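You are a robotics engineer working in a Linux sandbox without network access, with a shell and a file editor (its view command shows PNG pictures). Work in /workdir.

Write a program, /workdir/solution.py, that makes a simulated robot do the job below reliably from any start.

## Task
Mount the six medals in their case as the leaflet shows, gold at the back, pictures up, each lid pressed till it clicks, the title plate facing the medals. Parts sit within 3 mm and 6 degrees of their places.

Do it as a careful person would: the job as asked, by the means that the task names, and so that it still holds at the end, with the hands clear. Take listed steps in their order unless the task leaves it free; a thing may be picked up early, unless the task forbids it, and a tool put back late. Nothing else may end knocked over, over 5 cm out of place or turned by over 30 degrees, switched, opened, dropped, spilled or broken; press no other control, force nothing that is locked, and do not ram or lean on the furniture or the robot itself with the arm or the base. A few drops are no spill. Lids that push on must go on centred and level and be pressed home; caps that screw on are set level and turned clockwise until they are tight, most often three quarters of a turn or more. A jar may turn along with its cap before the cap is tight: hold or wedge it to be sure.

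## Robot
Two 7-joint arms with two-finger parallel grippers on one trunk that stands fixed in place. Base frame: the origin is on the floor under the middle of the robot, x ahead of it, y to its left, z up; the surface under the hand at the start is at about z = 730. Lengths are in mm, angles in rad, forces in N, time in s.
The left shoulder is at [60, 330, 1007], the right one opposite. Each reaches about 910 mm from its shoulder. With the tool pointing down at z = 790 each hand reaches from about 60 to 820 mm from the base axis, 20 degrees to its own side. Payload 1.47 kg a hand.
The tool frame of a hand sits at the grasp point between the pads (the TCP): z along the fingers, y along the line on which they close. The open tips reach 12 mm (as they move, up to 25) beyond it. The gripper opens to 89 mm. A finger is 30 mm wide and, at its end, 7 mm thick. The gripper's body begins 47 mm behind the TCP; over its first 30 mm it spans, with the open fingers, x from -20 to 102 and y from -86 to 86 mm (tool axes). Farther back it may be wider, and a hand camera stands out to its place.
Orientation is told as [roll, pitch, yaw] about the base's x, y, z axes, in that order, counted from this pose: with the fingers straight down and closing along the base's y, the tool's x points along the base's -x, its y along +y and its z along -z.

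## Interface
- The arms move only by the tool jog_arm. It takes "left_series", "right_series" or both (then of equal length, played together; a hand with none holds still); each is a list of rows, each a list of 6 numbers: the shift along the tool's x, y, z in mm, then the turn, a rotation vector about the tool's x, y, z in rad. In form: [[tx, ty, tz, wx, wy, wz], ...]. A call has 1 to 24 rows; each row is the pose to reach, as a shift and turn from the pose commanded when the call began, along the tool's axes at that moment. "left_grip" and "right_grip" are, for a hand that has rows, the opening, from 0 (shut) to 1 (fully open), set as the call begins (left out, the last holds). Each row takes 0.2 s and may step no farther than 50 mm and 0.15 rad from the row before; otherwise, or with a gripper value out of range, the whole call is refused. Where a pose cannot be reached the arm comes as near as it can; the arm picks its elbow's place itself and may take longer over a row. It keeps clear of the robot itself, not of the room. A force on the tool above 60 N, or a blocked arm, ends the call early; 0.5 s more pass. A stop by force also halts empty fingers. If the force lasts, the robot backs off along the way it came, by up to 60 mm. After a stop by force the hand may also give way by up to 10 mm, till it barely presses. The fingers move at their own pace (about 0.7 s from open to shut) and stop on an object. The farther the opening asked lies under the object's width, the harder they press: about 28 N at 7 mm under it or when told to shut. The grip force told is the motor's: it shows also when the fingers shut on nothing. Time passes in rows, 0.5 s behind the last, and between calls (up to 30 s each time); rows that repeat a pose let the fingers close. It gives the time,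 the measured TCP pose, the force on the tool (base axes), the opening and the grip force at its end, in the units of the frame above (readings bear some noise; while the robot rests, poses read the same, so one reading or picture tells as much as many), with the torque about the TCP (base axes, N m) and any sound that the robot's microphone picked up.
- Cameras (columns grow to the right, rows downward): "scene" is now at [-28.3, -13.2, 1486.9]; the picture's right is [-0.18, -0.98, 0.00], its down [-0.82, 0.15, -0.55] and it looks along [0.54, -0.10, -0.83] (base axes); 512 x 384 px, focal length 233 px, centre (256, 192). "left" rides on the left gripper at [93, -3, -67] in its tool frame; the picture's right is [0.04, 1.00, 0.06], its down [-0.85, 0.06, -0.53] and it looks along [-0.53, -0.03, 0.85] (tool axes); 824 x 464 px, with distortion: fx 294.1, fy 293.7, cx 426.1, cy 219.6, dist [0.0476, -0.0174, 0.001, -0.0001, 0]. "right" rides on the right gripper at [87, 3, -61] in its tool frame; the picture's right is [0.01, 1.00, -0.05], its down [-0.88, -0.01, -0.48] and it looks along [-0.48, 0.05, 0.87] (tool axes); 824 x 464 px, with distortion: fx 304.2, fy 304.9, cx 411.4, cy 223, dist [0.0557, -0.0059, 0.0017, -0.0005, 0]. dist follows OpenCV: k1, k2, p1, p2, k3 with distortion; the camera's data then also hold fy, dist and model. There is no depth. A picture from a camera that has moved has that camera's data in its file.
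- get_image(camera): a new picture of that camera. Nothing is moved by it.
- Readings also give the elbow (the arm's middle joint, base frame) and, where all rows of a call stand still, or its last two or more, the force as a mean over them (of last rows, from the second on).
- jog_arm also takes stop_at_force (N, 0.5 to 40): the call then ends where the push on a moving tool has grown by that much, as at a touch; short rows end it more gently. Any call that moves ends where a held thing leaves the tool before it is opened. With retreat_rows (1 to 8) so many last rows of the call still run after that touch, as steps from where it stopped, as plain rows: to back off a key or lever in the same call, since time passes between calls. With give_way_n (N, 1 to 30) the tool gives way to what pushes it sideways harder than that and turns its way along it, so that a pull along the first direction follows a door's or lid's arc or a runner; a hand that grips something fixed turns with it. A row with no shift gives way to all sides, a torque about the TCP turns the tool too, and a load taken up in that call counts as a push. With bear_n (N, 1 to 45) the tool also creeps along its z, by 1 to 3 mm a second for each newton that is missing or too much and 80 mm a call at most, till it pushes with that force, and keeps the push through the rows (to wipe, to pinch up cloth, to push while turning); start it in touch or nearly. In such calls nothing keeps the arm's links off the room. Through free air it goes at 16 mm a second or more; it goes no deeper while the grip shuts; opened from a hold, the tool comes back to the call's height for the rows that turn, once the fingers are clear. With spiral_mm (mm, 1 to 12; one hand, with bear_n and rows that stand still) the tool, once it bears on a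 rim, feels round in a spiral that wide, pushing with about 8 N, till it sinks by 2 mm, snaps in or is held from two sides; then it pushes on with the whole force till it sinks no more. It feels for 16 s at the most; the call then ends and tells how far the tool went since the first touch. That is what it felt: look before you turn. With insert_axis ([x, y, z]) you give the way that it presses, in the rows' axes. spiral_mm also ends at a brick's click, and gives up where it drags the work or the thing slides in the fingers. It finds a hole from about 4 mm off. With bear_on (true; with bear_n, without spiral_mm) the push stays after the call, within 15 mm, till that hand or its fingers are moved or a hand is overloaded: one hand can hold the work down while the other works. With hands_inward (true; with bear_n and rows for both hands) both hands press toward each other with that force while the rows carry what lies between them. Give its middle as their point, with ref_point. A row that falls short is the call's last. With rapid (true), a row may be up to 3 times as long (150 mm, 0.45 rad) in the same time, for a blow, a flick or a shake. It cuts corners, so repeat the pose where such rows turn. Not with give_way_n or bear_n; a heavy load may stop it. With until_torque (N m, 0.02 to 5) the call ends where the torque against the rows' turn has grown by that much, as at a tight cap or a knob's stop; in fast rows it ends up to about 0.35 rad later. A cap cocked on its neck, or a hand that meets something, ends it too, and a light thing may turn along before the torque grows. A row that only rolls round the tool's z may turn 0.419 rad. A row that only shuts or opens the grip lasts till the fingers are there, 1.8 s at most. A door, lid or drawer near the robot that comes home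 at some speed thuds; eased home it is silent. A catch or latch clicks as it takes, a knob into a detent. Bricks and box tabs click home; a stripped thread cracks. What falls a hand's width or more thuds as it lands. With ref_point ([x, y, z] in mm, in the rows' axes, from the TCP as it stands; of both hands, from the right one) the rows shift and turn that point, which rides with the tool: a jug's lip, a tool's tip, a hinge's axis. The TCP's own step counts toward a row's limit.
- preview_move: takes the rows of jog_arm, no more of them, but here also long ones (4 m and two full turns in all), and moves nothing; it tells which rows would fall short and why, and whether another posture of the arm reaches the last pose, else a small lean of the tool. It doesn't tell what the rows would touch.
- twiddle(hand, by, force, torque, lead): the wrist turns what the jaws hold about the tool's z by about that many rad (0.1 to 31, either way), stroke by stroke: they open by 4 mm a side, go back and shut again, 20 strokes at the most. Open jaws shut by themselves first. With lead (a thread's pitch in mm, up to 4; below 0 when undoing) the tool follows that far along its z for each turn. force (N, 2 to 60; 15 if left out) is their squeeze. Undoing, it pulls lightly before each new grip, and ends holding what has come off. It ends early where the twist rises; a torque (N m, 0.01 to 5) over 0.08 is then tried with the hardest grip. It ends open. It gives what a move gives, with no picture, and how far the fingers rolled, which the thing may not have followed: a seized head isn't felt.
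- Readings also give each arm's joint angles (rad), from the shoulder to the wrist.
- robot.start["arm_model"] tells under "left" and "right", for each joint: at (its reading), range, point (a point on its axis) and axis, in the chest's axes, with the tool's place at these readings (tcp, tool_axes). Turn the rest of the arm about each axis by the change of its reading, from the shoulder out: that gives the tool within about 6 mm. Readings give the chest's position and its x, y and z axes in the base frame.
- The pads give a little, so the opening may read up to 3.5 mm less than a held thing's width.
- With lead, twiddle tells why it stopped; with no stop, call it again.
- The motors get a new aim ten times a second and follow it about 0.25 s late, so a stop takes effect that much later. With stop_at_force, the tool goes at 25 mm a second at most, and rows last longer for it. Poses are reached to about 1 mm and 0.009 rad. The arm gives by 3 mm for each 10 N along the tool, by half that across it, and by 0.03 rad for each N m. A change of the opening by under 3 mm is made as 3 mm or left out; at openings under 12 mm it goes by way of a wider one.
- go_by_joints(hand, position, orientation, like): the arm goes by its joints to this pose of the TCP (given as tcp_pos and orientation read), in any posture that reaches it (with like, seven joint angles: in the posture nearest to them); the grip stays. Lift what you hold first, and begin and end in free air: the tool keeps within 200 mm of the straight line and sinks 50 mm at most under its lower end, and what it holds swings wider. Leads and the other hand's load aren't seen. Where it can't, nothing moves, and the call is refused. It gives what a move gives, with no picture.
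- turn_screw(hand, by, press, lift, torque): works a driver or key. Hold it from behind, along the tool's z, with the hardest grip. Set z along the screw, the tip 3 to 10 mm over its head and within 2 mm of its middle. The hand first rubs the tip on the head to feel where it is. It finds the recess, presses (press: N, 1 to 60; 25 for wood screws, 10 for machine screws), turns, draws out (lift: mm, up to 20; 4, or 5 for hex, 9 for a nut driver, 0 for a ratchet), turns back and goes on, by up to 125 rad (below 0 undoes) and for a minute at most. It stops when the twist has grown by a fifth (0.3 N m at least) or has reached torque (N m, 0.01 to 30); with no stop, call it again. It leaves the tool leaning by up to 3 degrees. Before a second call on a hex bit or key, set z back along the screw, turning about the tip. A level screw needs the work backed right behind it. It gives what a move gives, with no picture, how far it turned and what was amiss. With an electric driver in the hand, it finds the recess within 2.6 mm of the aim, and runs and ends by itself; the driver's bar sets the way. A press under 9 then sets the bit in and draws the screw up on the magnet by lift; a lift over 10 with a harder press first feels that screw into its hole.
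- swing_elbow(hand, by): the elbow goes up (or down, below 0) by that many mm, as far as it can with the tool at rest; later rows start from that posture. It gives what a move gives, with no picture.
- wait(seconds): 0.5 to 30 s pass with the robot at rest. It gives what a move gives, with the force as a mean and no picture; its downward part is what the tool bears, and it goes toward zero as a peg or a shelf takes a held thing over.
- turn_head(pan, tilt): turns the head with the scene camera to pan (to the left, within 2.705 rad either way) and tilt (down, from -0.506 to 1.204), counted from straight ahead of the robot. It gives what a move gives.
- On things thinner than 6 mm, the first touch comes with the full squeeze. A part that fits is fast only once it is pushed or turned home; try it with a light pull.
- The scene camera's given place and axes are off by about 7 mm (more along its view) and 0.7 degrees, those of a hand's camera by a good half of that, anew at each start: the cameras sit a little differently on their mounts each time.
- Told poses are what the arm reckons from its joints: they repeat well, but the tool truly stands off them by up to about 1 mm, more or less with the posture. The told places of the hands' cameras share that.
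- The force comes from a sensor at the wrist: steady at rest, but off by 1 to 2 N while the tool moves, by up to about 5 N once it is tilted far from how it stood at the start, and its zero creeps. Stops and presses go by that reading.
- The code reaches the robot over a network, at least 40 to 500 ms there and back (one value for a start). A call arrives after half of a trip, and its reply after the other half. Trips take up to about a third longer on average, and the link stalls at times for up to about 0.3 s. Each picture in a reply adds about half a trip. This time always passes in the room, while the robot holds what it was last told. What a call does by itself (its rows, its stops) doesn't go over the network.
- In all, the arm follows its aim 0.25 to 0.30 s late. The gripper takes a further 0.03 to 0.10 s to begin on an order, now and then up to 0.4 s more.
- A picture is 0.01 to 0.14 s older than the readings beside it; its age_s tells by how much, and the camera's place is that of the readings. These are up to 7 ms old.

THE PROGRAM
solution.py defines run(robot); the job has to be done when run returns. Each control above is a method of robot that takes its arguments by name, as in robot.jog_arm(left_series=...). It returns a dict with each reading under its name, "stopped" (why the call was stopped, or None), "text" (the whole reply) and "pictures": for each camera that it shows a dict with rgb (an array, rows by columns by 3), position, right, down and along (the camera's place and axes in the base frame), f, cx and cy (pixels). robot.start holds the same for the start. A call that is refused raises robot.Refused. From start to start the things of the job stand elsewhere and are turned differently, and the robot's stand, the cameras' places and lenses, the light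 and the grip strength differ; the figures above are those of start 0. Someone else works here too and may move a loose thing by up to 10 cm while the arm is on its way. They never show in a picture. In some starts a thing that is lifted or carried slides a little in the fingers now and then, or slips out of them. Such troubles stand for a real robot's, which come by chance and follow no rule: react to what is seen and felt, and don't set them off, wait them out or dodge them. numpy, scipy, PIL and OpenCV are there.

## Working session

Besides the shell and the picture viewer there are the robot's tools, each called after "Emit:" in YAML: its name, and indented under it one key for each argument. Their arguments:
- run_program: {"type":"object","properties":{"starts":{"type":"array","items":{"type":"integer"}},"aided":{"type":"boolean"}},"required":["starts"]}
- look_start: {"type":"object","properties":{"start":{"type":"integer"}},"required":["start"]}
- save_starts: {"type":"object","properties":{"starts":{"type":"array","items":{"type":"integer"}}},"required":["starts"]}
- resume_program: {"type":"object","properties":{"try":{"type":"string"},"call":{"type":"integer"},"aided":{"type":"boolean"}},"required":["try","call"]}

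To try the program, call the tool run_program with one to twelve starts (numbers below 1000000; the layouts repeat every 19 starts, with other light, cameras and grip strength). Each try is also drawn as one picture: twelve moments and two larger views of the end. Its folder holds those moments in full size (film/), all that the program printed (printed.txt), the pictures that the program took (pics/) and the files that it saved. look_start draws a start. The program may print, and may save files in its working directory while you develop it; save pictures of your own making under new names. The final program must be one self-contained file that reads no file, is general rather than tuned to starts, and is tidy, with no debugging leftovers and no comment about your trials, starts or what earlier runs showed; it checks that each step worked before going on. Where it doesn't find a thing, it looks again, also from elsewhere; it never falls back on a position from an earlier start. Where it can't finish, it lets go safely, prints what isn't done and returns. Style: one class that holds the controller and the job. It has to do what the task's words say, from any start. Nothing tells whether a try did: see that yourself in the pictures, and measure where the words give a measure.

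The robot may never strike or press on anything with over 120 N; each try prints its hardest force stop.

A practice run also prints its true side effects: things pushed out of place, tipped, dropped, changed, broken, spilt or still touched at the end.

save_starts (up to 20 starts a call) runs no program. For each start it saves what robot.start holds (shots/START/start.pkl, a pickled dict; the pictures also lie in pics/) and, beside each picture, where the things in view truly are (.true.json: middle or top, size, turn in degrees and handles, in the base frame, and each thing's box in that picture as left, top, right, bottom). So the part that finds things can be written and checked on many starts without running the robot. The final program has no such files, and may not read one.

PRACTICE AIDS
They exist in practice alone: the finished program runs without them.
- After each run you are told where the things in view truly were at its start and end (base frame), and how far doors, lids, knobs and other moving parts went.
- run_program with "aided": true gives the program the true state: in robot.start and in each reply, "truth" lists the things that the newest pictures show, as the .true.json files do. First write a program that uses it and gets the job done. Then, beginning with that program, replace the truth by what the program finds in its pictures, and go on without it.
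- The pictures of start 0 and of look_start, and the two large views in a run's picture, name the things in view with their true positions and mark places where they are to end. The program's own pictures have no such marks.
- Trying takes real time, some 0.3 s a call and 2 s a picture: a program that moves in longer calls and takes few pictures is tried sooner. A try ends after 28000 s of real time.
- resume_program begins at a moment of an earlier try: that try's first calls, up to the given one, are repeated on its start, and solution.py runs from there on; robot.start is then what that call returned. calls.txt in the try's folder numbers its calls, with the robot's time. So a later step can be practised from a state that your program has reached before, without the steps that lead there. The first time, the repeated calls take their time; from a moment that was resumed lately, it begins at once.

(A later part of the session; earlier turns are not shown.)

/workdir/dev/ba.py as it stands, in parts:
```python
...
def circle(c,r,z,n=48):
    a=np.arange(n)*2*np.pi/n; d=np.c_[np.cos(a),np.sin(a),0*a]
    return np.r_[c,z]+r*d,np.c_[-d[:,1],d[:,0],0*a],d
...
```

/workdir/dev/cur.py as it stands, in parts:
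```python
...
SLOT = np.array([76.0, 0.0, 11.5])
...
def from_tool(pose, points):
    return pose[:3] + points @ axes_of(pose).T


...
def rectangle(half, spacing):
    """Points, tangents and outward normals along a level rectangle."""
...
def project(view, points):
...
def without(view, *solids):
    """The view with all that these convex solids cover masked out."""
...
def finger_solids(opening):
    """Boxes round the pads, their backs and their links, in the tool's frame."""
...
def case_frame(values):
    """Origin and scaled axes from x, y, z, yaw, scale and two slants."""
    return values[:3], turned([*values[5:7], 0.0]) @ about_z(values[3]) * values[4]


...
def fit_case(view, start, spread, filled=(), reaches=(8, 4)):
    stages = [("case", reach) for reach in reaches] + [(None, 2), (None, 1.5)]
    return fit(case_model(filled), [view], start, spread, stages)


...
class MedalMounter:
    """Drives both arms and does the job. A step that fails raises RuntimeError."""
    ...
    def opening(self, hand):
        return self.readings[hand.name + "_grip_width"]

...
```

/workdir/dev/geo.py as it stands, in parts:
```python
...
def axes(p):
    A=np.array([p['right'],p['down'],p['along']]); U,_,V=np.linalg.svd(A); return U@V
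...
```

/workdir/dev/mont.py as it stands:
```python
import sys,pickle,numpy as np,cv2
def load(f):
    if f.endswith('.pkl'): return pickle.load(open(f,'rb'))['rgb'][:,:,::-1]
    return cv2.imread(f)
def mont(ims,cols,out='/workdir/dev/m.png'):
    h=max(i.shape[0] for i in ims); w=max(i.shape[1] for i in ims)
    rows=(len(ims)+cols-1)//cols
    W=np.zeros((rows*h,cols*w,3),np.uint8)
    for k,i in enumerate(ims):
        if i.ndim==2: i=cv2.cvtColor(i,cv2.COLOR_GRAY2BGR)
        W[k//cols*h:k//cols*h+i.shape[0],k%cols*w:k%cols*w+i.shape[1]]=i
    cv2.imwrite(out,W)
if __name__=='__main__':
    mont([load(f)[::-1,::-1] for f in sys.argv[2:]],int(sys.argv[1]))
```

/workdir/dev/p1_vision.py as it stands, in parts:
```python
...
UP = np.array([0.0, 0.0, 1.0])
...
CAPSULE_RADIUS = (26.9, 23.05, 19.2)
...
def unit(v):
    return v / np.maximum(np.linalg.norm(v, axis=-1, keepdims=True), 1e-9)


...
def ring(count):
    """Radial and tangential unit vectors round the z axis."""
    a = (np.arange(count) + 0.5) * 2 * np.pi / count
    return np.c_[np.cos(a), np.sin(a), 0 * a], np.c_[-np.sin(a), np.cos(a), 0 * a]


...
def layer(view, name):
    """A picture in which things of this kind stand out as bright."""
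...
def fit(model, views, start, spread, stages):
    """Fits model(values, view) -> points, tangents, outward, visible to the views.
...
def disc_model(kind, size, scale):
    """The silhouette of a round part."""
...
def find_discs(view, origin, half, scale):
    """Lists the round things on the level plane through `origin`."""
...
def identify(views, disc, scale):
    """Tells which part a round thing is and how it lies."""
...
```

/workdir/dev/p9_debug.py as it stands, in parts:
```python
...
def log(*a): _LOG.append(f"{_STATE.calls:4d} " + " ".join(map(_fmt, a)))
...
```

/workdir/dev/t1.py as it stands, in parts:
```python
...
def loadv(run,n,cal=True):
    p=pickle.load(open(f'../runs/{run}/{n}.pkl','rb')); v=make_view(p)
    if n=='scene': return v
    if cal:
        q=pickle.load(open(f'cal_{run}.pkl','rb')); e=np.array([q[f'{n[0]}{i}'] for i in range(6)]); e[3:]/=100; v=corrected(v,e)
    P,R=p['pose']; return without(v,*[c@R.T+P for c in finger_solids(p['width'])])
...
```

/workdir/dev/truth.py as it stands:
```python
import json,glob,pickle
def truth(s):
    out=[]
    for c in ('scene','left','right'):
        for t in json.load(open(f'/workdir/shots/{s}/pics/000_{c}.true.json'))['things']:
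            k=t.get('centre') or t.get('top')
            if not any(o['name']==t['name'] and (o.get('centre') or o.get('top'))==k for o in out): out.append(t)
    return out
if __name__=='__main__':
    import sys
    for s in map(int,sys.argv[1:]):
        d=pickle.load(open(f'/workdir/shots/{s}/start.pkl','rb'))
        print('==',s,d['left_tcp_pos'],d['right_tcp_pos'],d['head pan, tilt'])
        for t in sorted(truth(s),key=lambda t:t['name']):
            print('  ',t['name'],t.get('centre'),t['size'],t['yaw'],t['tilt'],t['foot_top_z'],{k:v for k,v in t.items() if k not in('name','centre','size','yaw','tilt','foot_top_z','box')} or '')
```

```bash
cd /workdir/dev; ls ../runs/007_start7/pics | grep png | sed -n '1,9p' | tr '\n' ' '; cat > kv.py <<'E'
"""kv.py RUN call call ... : montage of kept views (cropped round the fingers with -c)"""
import sys,glob,pickle,os
from cur import *
import cur
from mont import mont
def rundir(r): return glob.glob(f'/workdir/runs/{r}*')[0] if not os.path.isdir(f'/workdir/runs/{r}') else f'/workdir/runs/{r}'
_C={}
def kept(r):
    if r not in _C:
        d=rundir(r); K=pickle.load(open(d+'/kept.pkl','rb'))
        F=sorted([f for f in glob.glob(d+'/pics/*.png') if 'scene' not in f and '/000_' not in f],key=lambda f:int(os.path.basename(f).split('_')[0]))
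        _C[r]={k[0]:(k,f) for k,f in zip(K,F)}
    return _C[r]
def getv(r,call):
    K=kept(r); call=max(c for c in K if c<=call); (c,name,v,op,state),f=K[call]
    rgb=cv2.imread(f)[:,:,::-1].astype(np.float32)
    view=SimpleNamespace(**v,rgb=rgb,layers={},free=np.pad(np.ones(np.subtract(rgb.shape[:2],8),np.uint8),4))
    view=without(view,*(from_tool(view.pose,s) for s in finger_solids(op)))
    job=MedalMounter.__new__(MedalMounter); vars(job).update(copy.deepcopy(state)); job.readings={name+'_grip_width':op}
    return view,job,[h for h in job.hands if h.name==name][0]
def bgr(v): return np.ascontiguousarray(v.rgb[:,:,::-1].astype(np.uint8))
def crop(v,im,point,half=(110,130),k=2,pts=()):
    c=project(v,np.array(point,float)); M=np.array([[-k,0,k*(c[0]+half[1])],[0,-k,k*(c[1]+half[0])]])
    o=cv2.warpAffine(im,M,(int(2*half[1]*k),int(2*half[0]*k)),flags=cv2.INTER_CUBIC)
    for P,col in pts:
        for u in (project(v,P) if P.shape[1]==3 else P): cv2.circle(o,tuple(np.round(M@np.r_[u,1]).astype(int).tolist()),1,col,-1)
    return o
def label(im,t):
    im=np.ascontiguousarray(im); cv2.putText(im,str(t),(5,20),0,.7,(0,255,255),2); return im
if __name__=='__main__':
    a=sys.argv[1:]; c='-c' in a; a=[x for x in a if x!='-c']; ims=[]
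    for n in a[1:]:
        v,j,h=getv(a[0],int(n))
        ims.append(label(crop(v,bgr(v),from_tool(v.pose,np.array([0,0,30.])),k=1.5) if c else bgr(v)[::-1,::-1],n))
    mont(ims,4 if c else 2)
E
python3 kv.py 007 -c 69 71 79 82 230 232 240 243 259 270 273 280; cd ..;  grep -v option runs/007_start7/log.txt | cut -c1-150 | awk '$1>=228 && $1<=271' | grep -v inspect; tail -22 runs/007_start7/calls.txt | tr '\n' ';'
```

```text
000_left.png 000_right.png 000_scene.png 001_left.png 003_right.png 007_scene.png 009_left.png 012_left.png 014_left.png  228   gripped -0.51 27.70 [0.1, -0.2, -0.4] [0.03 -0.94 0.05 0.002 -0.002 0.007]
 230   held [1.18 0.08 24.42] [-0.00 0.00 -1.00] 0.74 free [0.94 0.08 24.64] 0.74
 232   case [-0.18 -0.49 -0.04 0.003 0.000 0.000 -0.001] 0.92
 232   held [1.15 0.10 24.42] [-0.01 0.00 -1.00] 0.91 free [0.28 0.10 25.21] 0.91
 234   case [0.15 0.13 -0.12 0.000 0.000 -0.000 -0.000] 0.87
 234   held [1.09 0.08 24.43] [-0.08 0.01 -1.00] 0.86 free [-0.71 0.08 26.07] 0.86
 234   gap [-0.02 -0.18 0.99]
 236   case [0.11 0.00 -0.16 -0.000 0.000 -0.000 -0.000] 0.88
 236   held [1.12 0.06 24.44] [-0.09 0.01 -1.00] 0.84 free [-0.50 0.06 25.91] 0.84
 236   gap [-0.26 -0.43 1.12]
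 238   case [0.15 -0.16 0.10 0.001 0.000 -0.000 -0.001] 0.89
 238   held [1.13 0.02 24.44] [-0.09 0.01 -1.00] 0.84 free [-0.26 0.03 25.70] 0.84
 238   gap [-0.18 -0.39 1.17]
 240   case [0.07 0.03 0.02 -0.000 0.000 -0.000 -0.001] 0.91
 240   held [1.12 0.02 24.45] [-0.09 0.01 -1.00] 0.82 free [0.06 0.03 25.41] 0.82
 240   landed gold (gold 2) True [0.35 -0.01 1.04] [0.2, -0.7, 1.0] [0.06, 0.08, 0.0]
 253 pick left [445.63 186.95 779.09 2.855 0.000 0.000] 0.00 -0.05 0.90 shift [-0.01 -0.09 -0.20] 0.93
 255   felt -0.24 [-0.2, 0.1, -0.4] [-0.09 -0.98 -11.41 -0.003 -0.003 0.000]
 257   gripped 0.19 27.50 [-0.3, -0.1, -0.4] [-0.09 0.32 -0.48 0.006 0.005 -0.004]
 259   held [0.10 0.27 23.98] [0.01 0.01 -1.00] 0.87 free [-1.06 0.38 24.99] 0.88
 262   case [-0.26 0.43 -0.20 -0.003 0.000 0.001 0.000] 0.92
 262   held [0.14 0.26 23.99] [0.01 0.01 -1.00] 0.88 free [-0.46 0.30 24.51] 0.88
 264   case [0.02 -0.10 -0.36 -0.001 0.000 0.001 -0.000] 0.92
 264   held [0.06 0.24 23.99] [0.01 0.01 -1.00] 0.88 free [-0.61 0.29 24.57] 0.88
 264   gap [-0.27 -0.10 1.27]
 266   case [-0.06 -0.01 -0.41 -0.000 0.000 0.001 -0.000] 0.92
 266   held [0.10 0.24 24.00] [0.01 0.01 -1.00] 0.88 free [-0.78 0.32 24.78] 0.89
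 266   gap [-0.26 -0.02 1.35]
 268   case [-0.10 0.06 -0.21 0.000 0.000 0.001 0.000] 0.92
 268   held [0.08 0.30 24.01] [0.01 0.01 -1.00] 0.89 free [-0.66 0.37 24.66] 0.89
 268   gap [-0.26 -0.00 1.38]
 270   case [-0.09 -0.17 -0.11 0.000 0.000 0.001 -0.000] 0.91
 270   held [0.04 0.28 24.02] [0.01 0.00 -1.00] 0.89 free [-0.88 0.36 24.81] 0.90
 270   landed gold (gold 1) True [-0.12 -0.15 1.27] [-0.3, 0.4, 1.2] [-0.03, -0.03, -0.01]
263 373.7 s jog_arm;264 373.8 s get_image;265 375.5 s jog_arm;266 375.6 s get_image;267 377.3 s jog_arm;268 377.4 s get_image;269 378.9 s jog_arm;270 379.0 s get_image;271 380.9 s jog_arm;272 382.6 s jog_arm;273 382.6 s get_image;274 386.1 s jog_arm;275 386.2 s get_image;276 388.3 s jog_arm;277 388.4 s get_image;278 390.3 s jog_arm;279 392.4 s jog_arm;280 392.5 s get_image;281 395.1 s jog_arm;282 396.6 s jog_arm;283 397.7 s jog_arm;284 399.5 s jog_arm;
```

View /workdir/dev/m.png

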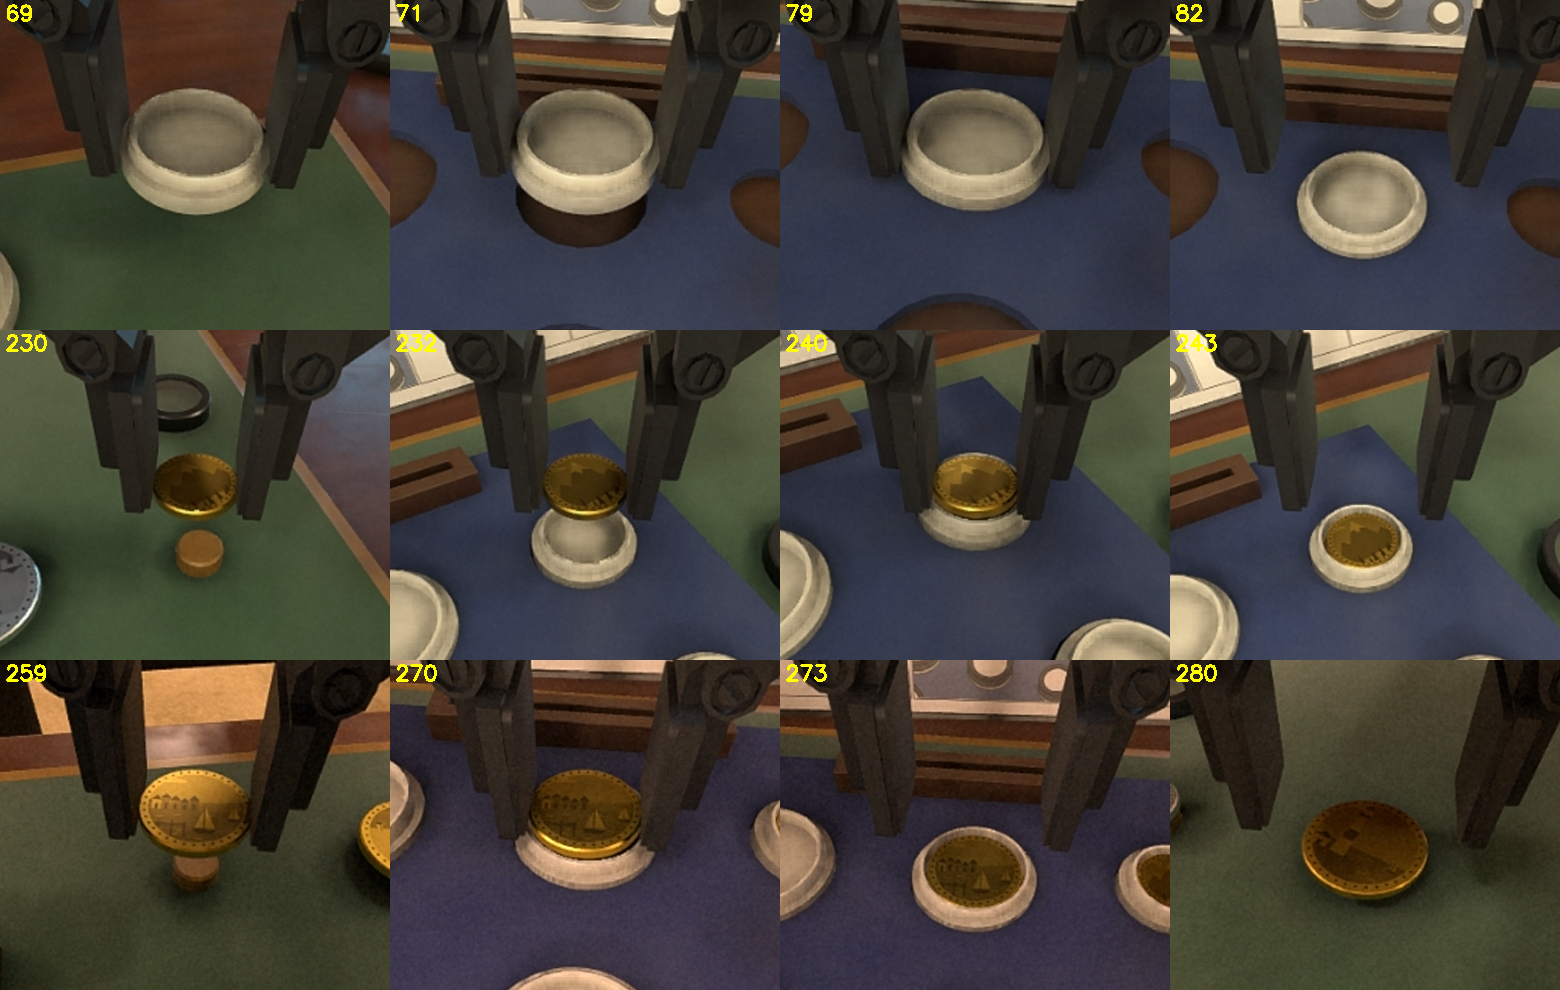

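```bash
cd /workdir; ls runs/007_start7/film; python3 -c "
import cv2; im=cv2.imread('runs/007_start7/film.png'); print(im.shape); cv2.imwrite('dev/m.png',cv2.resize(im,None,fx=.8,fy=.8,interpolation=3))"; grep inspect runs/007_start7/log.txt | cut -c1-170;  awk '$1>=160 && $1<=168' runs/007_start7/log.txt | grep option; ls -l --time-style=full-iso runs/007_start7/pics/*png | awk '{print $7,$9}' | sed -n '4,12p;60,72p' | cut -c1-12,40-
```

```text
00_0s.png
01_24s.png
02_46s.png
03_72s.png
04_100s.png
05_120s.png
06_154s.png
07_182s.png
08_227s.png
09_283s.png
10_333s.png
11_400s.png
(1000, 1280, 3)
  60 inspect capsule 1 [642.46 -355.45 750.58] -> {kind=capsule size=1 radius=23.06 centre=[642.31 -355.20 750.96] slant=[0.02 0.04] turn=0.00 score=0.95}
  86 inspect capsule 0 [628.42 -265.33 750.54] -> {kind=capsule size=0 radius=26.91 centre=[626.49 -265.59 750.53] slant=[0.01 0.02] turn=0.00 score=0.95}
 112 inspect capsule 2 [625.85 -184.07 750.52] -> {kind=capsule size=2 radius=19.20 centre=[625.69 -183.96 750.68] slant=[0.01 0.05] turn=0.00 score=0.95}
 141 inspect capsule 1 [375.99 162.73 750.62] -> {kind=capsule size=1 radius=23.06 centre=[375.87 162.35 750.63] slant=[0.00 0.03] turn=0.00 score=0.96}
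 167 inspect capsule 0 [550.50 219.35 750.14] -> {kind=capsule size=0 radius=26.91 centre=[551.99 220.54 750.62] slant=[-0.07 0.13] turn=0.00 score=0.78}
 192 inspect capsule 2 [603.05 319.97 750.86] -> {kind=capsule size=2 radius=19.20 centre=[602.56 319.25 750.43] slant=[-0.02 0.04] turn=0.00 score=0.93}
 221 inspect gold 2 [433.75 -360.90 751.28] -> {kind=gold size=2 radius=13.45 centre=[432.88 -360.47 753.78] slant=[0.02 0.01] turn=0.17 score=0.88}
 250 inspect gold 1 [447.24 185.85 751.51] -> {kind=gold size=1 radius=17.30 centre=[445.63 186.95 755.11] slant=[-0.02 0.00] turn=2.89 score=0.91}
 277 inspect gold 0 [449.75 274.44 752.95] -> {kind=gold size=0 radius=21.15 centre=[448.94 274.51 755.21] slant=[0.02 0.00] turn=-0.25 score=0.89}
 167    option capsule 0 [551.99 220.54 750.62 -0.070 0.129 0.000] 0.78
 167    option capsule 1 [543.98 217.60 761.82 0.024 0.063 0.000] 0.58
 167    option lid 0 [564.52 222.54 733.30 -0.045 0.010 0.000] 0.43
 167    option lid 1 [553.84 220.88 750.93 -0.083 0.170 0.000] 0.50
00:00:00.000/001_left.png
00:00:00.000/003_right.png
00:00:00.000/007_scene.png
00:00:00.000/009_left.png
00:00:00.000/012_left.png
00:00:00.000/014_left.png
00:00:00.000/017_left.png
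00:00:00.000/019_left.png
00:00:00.000/022_left.png
00:00:00.000/167_left.png
00:00:00.000/170_left.png
00:00:00.000/177_left.png
00:00:00.000/179_left.png
00:00:00.000/182_left.png
00:00:00.000/184_left.png
00:00:00.000/186_left.png
00:00:00.000/188_left.png
00:00:00.000/191_left.png
00:00:00.000/193_left.png
00:00:00.000/196_left.png
00:00:00.000/199_left.png
00:00:00.000/204_left.png
```

View /workdir/dev/m.png

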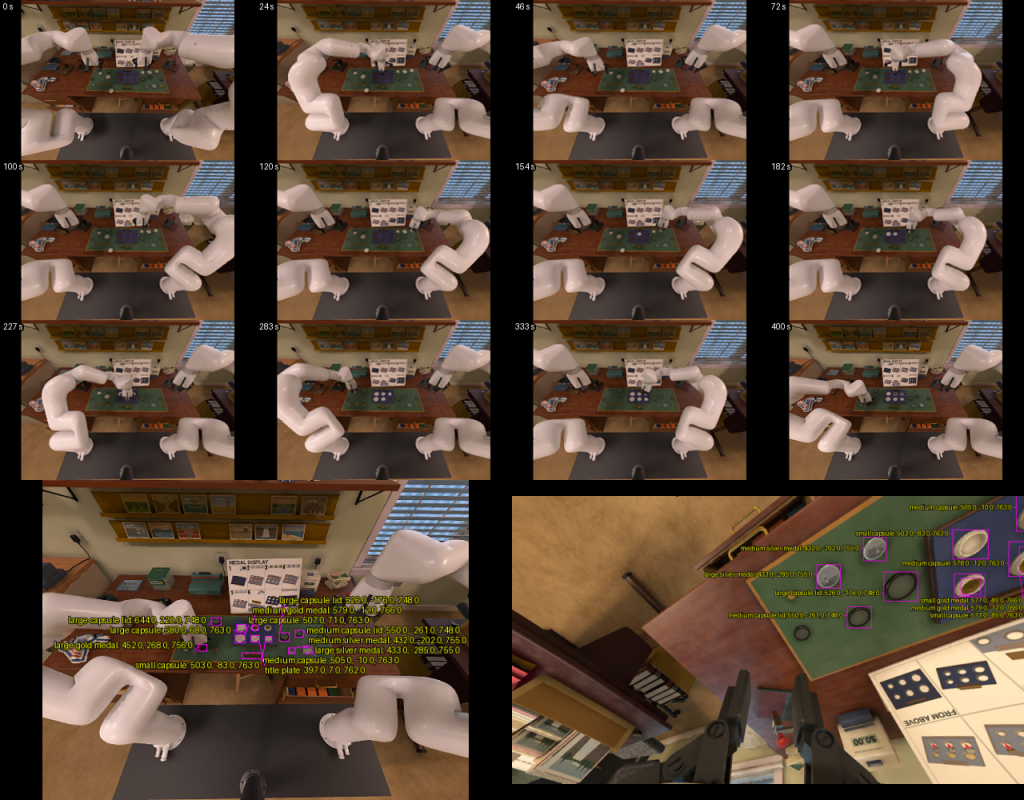

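```bash
cd /workdir/dev; cat > t10.py <<'E'
from kv import *
ims=[]
for call,size,c in((165,0,[550,219.4,750.4]),(167,0,[550,219.4,750.4]),(112,2,[625.7,-184,750.6]),(192,2,[602.6,319.3,750.4])):
    v,j,h=getv('007',call)
    P,_,_,vis=disc_model('capsule',size,1.)(np.r_[c,0,0],v)
    k=5*np.linalg.norm(v.eye-c)/220
    ims.append(crop(v,bgr(v),c,(190/k,190/k),k,[(P[vis],(0,0,255))]))
    r,g,b=cv2.split(v.rgb); 
    for L in (np.minimum(np.minimum(r,g),b),255+250*np.log((np.minimum(np.minimum(r,g),b)+10)/(np.maximum(np.maximum(r,g),b)+10)),128-layer(v,'mat')*3):
        ims.append(crop(v,L.clip(0,255).astype(np.uint8),c,(190/k,190/k),k))
mont(ims,4)
E
python3 t10.py
```

```text
(no output)
```

View /workdir/dev/m.png

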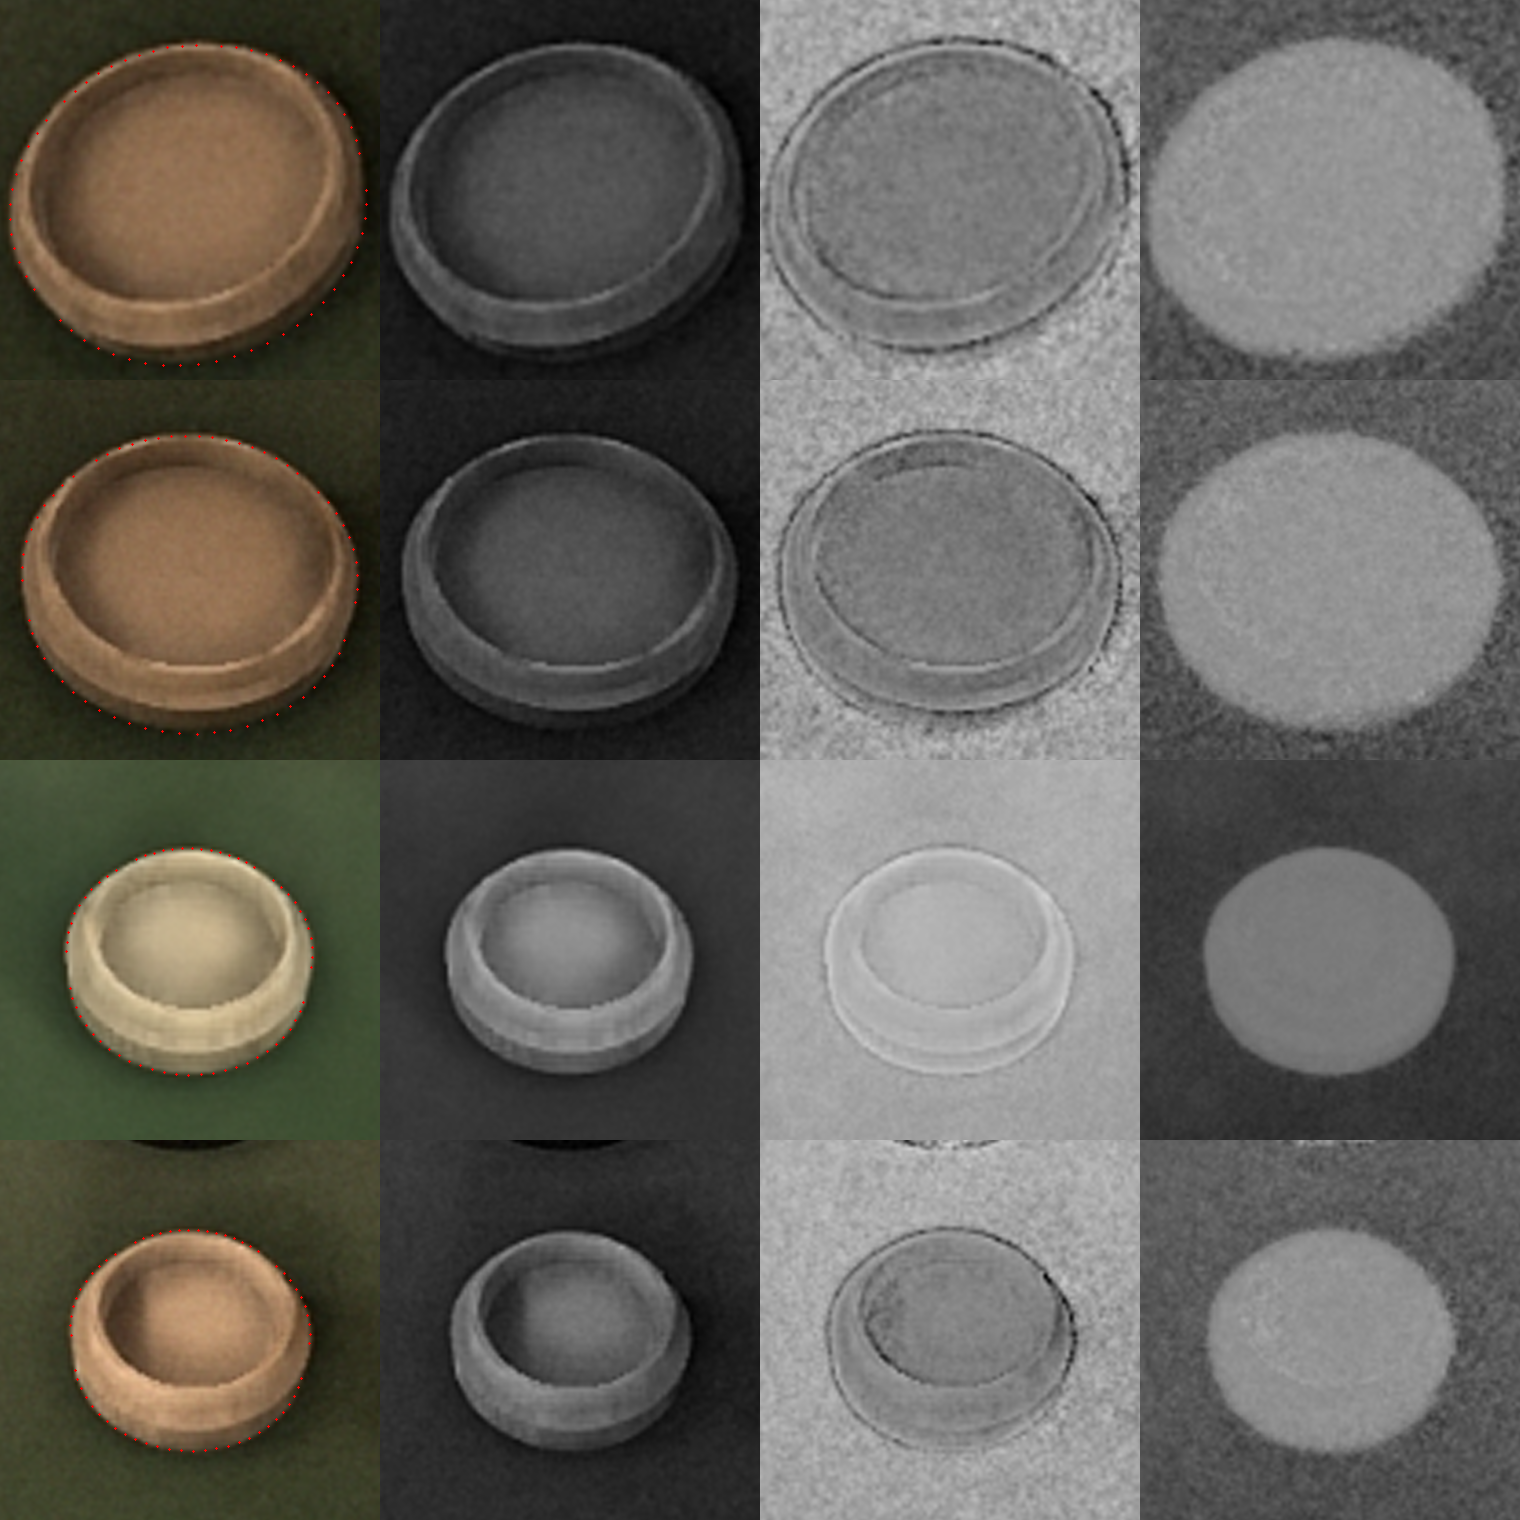

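```bash
cd /workdir/dev; cat > t11.py <<'E'
from kv import *
radial,tangent=ring(64)
def mk(size,kind):
    R=CAPSULE_RADIUS[size]
    def model(v,view):
        c=v[:3]; f=radial@unit((view.eye-c)*[1,1,0])
        if kind=='capsule':
            C=[(R,v[3],f>.3,1),(R+v[4],v[5],f>-.2,1),(R-v[6],12.5,f<-.8,1),(R-v[7],12.5,f>0.1,-1)]
        else:
            C=[(R+v[4],v[3],f>.1,1),(R+v[4],7.6,f<-.1,1),(R-v[6],v[5],f<-.1,-1),(R-v[7],7.8,f>0.1,-1)]
        return np.vstack([c+r*radial+z*UP for r,z,_,_ in C]),np.tile(tangent,(4,1)),np.vstack([radial*s for *_,s in C]),np.hstack([m for _,_,m,_ in C])
    return model
for calls,size,c in(((58,60,63),1,[642.3,-355.2]),((84,86,89),0,[626.5,-265.6]),((110,112,115),2,[625.7,-184]),((139,141,144),1,[375.9,162.3]),((190,192,195),2,[602.6,319.3])):
    V=[getv('007',k)[0] for k in calls]
    r=fit(mk(size,'capsule'),V,[*c,744.3,.4,0,7.7,3.4,5],[2,2,2,1,1,1,1,1],[('capsule',3),('capsule',2),('capsule',2),('capsule',1.5),('capsule',1.5)])
    print(r.values,r.score)
from t1 import loadv,truth
for run,st in(('005_start1',1),('005_start9',9)):
    q=pickle.load(open(f'cal_{run}.pkl','rb')); s=q['b']/120
    for f in sorted(glob.glob(f'../runs/{run}/right*lid*_a.pkl')):
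        n=f.split('/')[-1][:-6]; V=[loadv(run,n+'_a'),loadv(run,n+'_b')]; v=V[0]; c=v.eye+v.axes[2]*135; c[2]=q['z']-9
        p=identify(V,min(find_discs(v,c,(70,70),s),key=lambda d:np.linalg.norm(d.centre-c)),s)
        r=fit(mk(p.size,'lid'),V,[*(p.centre-3.9*UP),0,0,7,5,5],[2,2,2,1,1,1,1,1],[('lid',3),('lid',2),('lid',2),('lid',1.5),('lid',1.5)]); print('lid',p.size,round(s,3),r.values,r.score)
E
python3 t11.py
```

```text
[ 642.457 -355.386  743.593    1.231    0.149    7.741    3.107    4.57 ] 0.9044515427607059
[ 626.231 -265.476  744.191    1.324    0.093    7.698    3.315    4.591] 0.9136682554102645
[ 625.044 -183.737  745.084    1.507    0.001    7.632    3.462    4.693] 0.8995057953556215
[375.676 162.376 744.003   1.434   0.12    7.597   3.082   4.704] 0.8279640359927698
[602.294 319.051 743.886   1.456   0.078   7.695   3.22    4.653] 0.8595209692097612
lid 0 1.003 [ 626.446 -251.471  742.441   -0.36    -0.145    7.237    4.955    4.776] 0.970572795246989
lid 0 1.003 [ 499.023 -199.715  742.16    -0.441   -0.223    7.196    4.898    4.795] 0.9634069143359878
lid 1 1.003 [ 668.721 -335.471  742.44    -0.356   -0.241    7.128    4.82     4.862] 0.9694673744208059
lid 0 1.009 [ 800.708 -320.761  747.095   -0.218    0.178    6.663    4.336    4.55 ] 0.8308645438636868
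lid 0 1.009 [ 799.581 -320.269  747.879   -0.166   -0.168    7.13     4.897    4.857] 0.9444909301707473
```

```bash
cd /workdir/dev
cat > t12.py <<'E'
from kv import *
from t1 import loadv
import cur
P0,T0,O0=rectangle(np.array([2.3,48.5]),1.0)
P0=np.where(abs(O0[:,1:2])>0,P0*[.8,1,1],P0)
ims=[]
for run,names in(('005_start1',['left_case4','left_case5','left_case3','left_case2','left_case1']),('005_start1',['right_case4','right_case5','right_case3','right_case2','right_case1']),('005_start9',['right_case4','right_case5','right_case3','right_case2']),('005_start16',['right_case4','right_case5','right_case3','right_case2'])):
    q=pickle.load(open(f'cal_{run}.pkl','rb')); V=[loadv(run,n) for n in names]
    for v in V: v.case=fit_case(v,[q['x'],q['y'],q['z'],q['yaw']/100,q['b']/120,0,0],[3,3,3,.02,0,.01,.01]).values; v.layers['d']=-60*layer(v,'light')
    def model(x,v):
        o,A=case_frame(v.case); P=P0+x[:3]+O0*[x[3],x[4],0]
        return o+P@A.T,T0@A.T,O0@A.T,np.ones(len(P),bool)
    r=fit(model,V,[76,0,11.5,0,0],[2,2,2,2,2],[('d',3),('d',3),('d',2),('d',2),('d',1.5)]); print(run,r.values,r.score)
    v=V[0]; o,A=case_frame(v.case); ims.append(crop(v,(bgr(v)*1.8).clip(0,255).astype(np.uint8),o+A@SLOT,(135,45),4,[(model(r.values,v)[0][::3],(0,255,0))]))
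mont(ims,4)
E
python3 t12.py
```

```text
005_start1 [76.382 -0.017 10.477 -0.193  0.181] 0.9866423522210611
005_start1 [76.41  -0.012 10.463 -0.066  0.319] 0.9884854282132752
005_start9 [76.515 -0.064 10.383 -0.072  0.346] 0.9780098628460759
005_start16 [76.465 -0.118 10.437 -0.169  0.149] 0.9928221738716262
```

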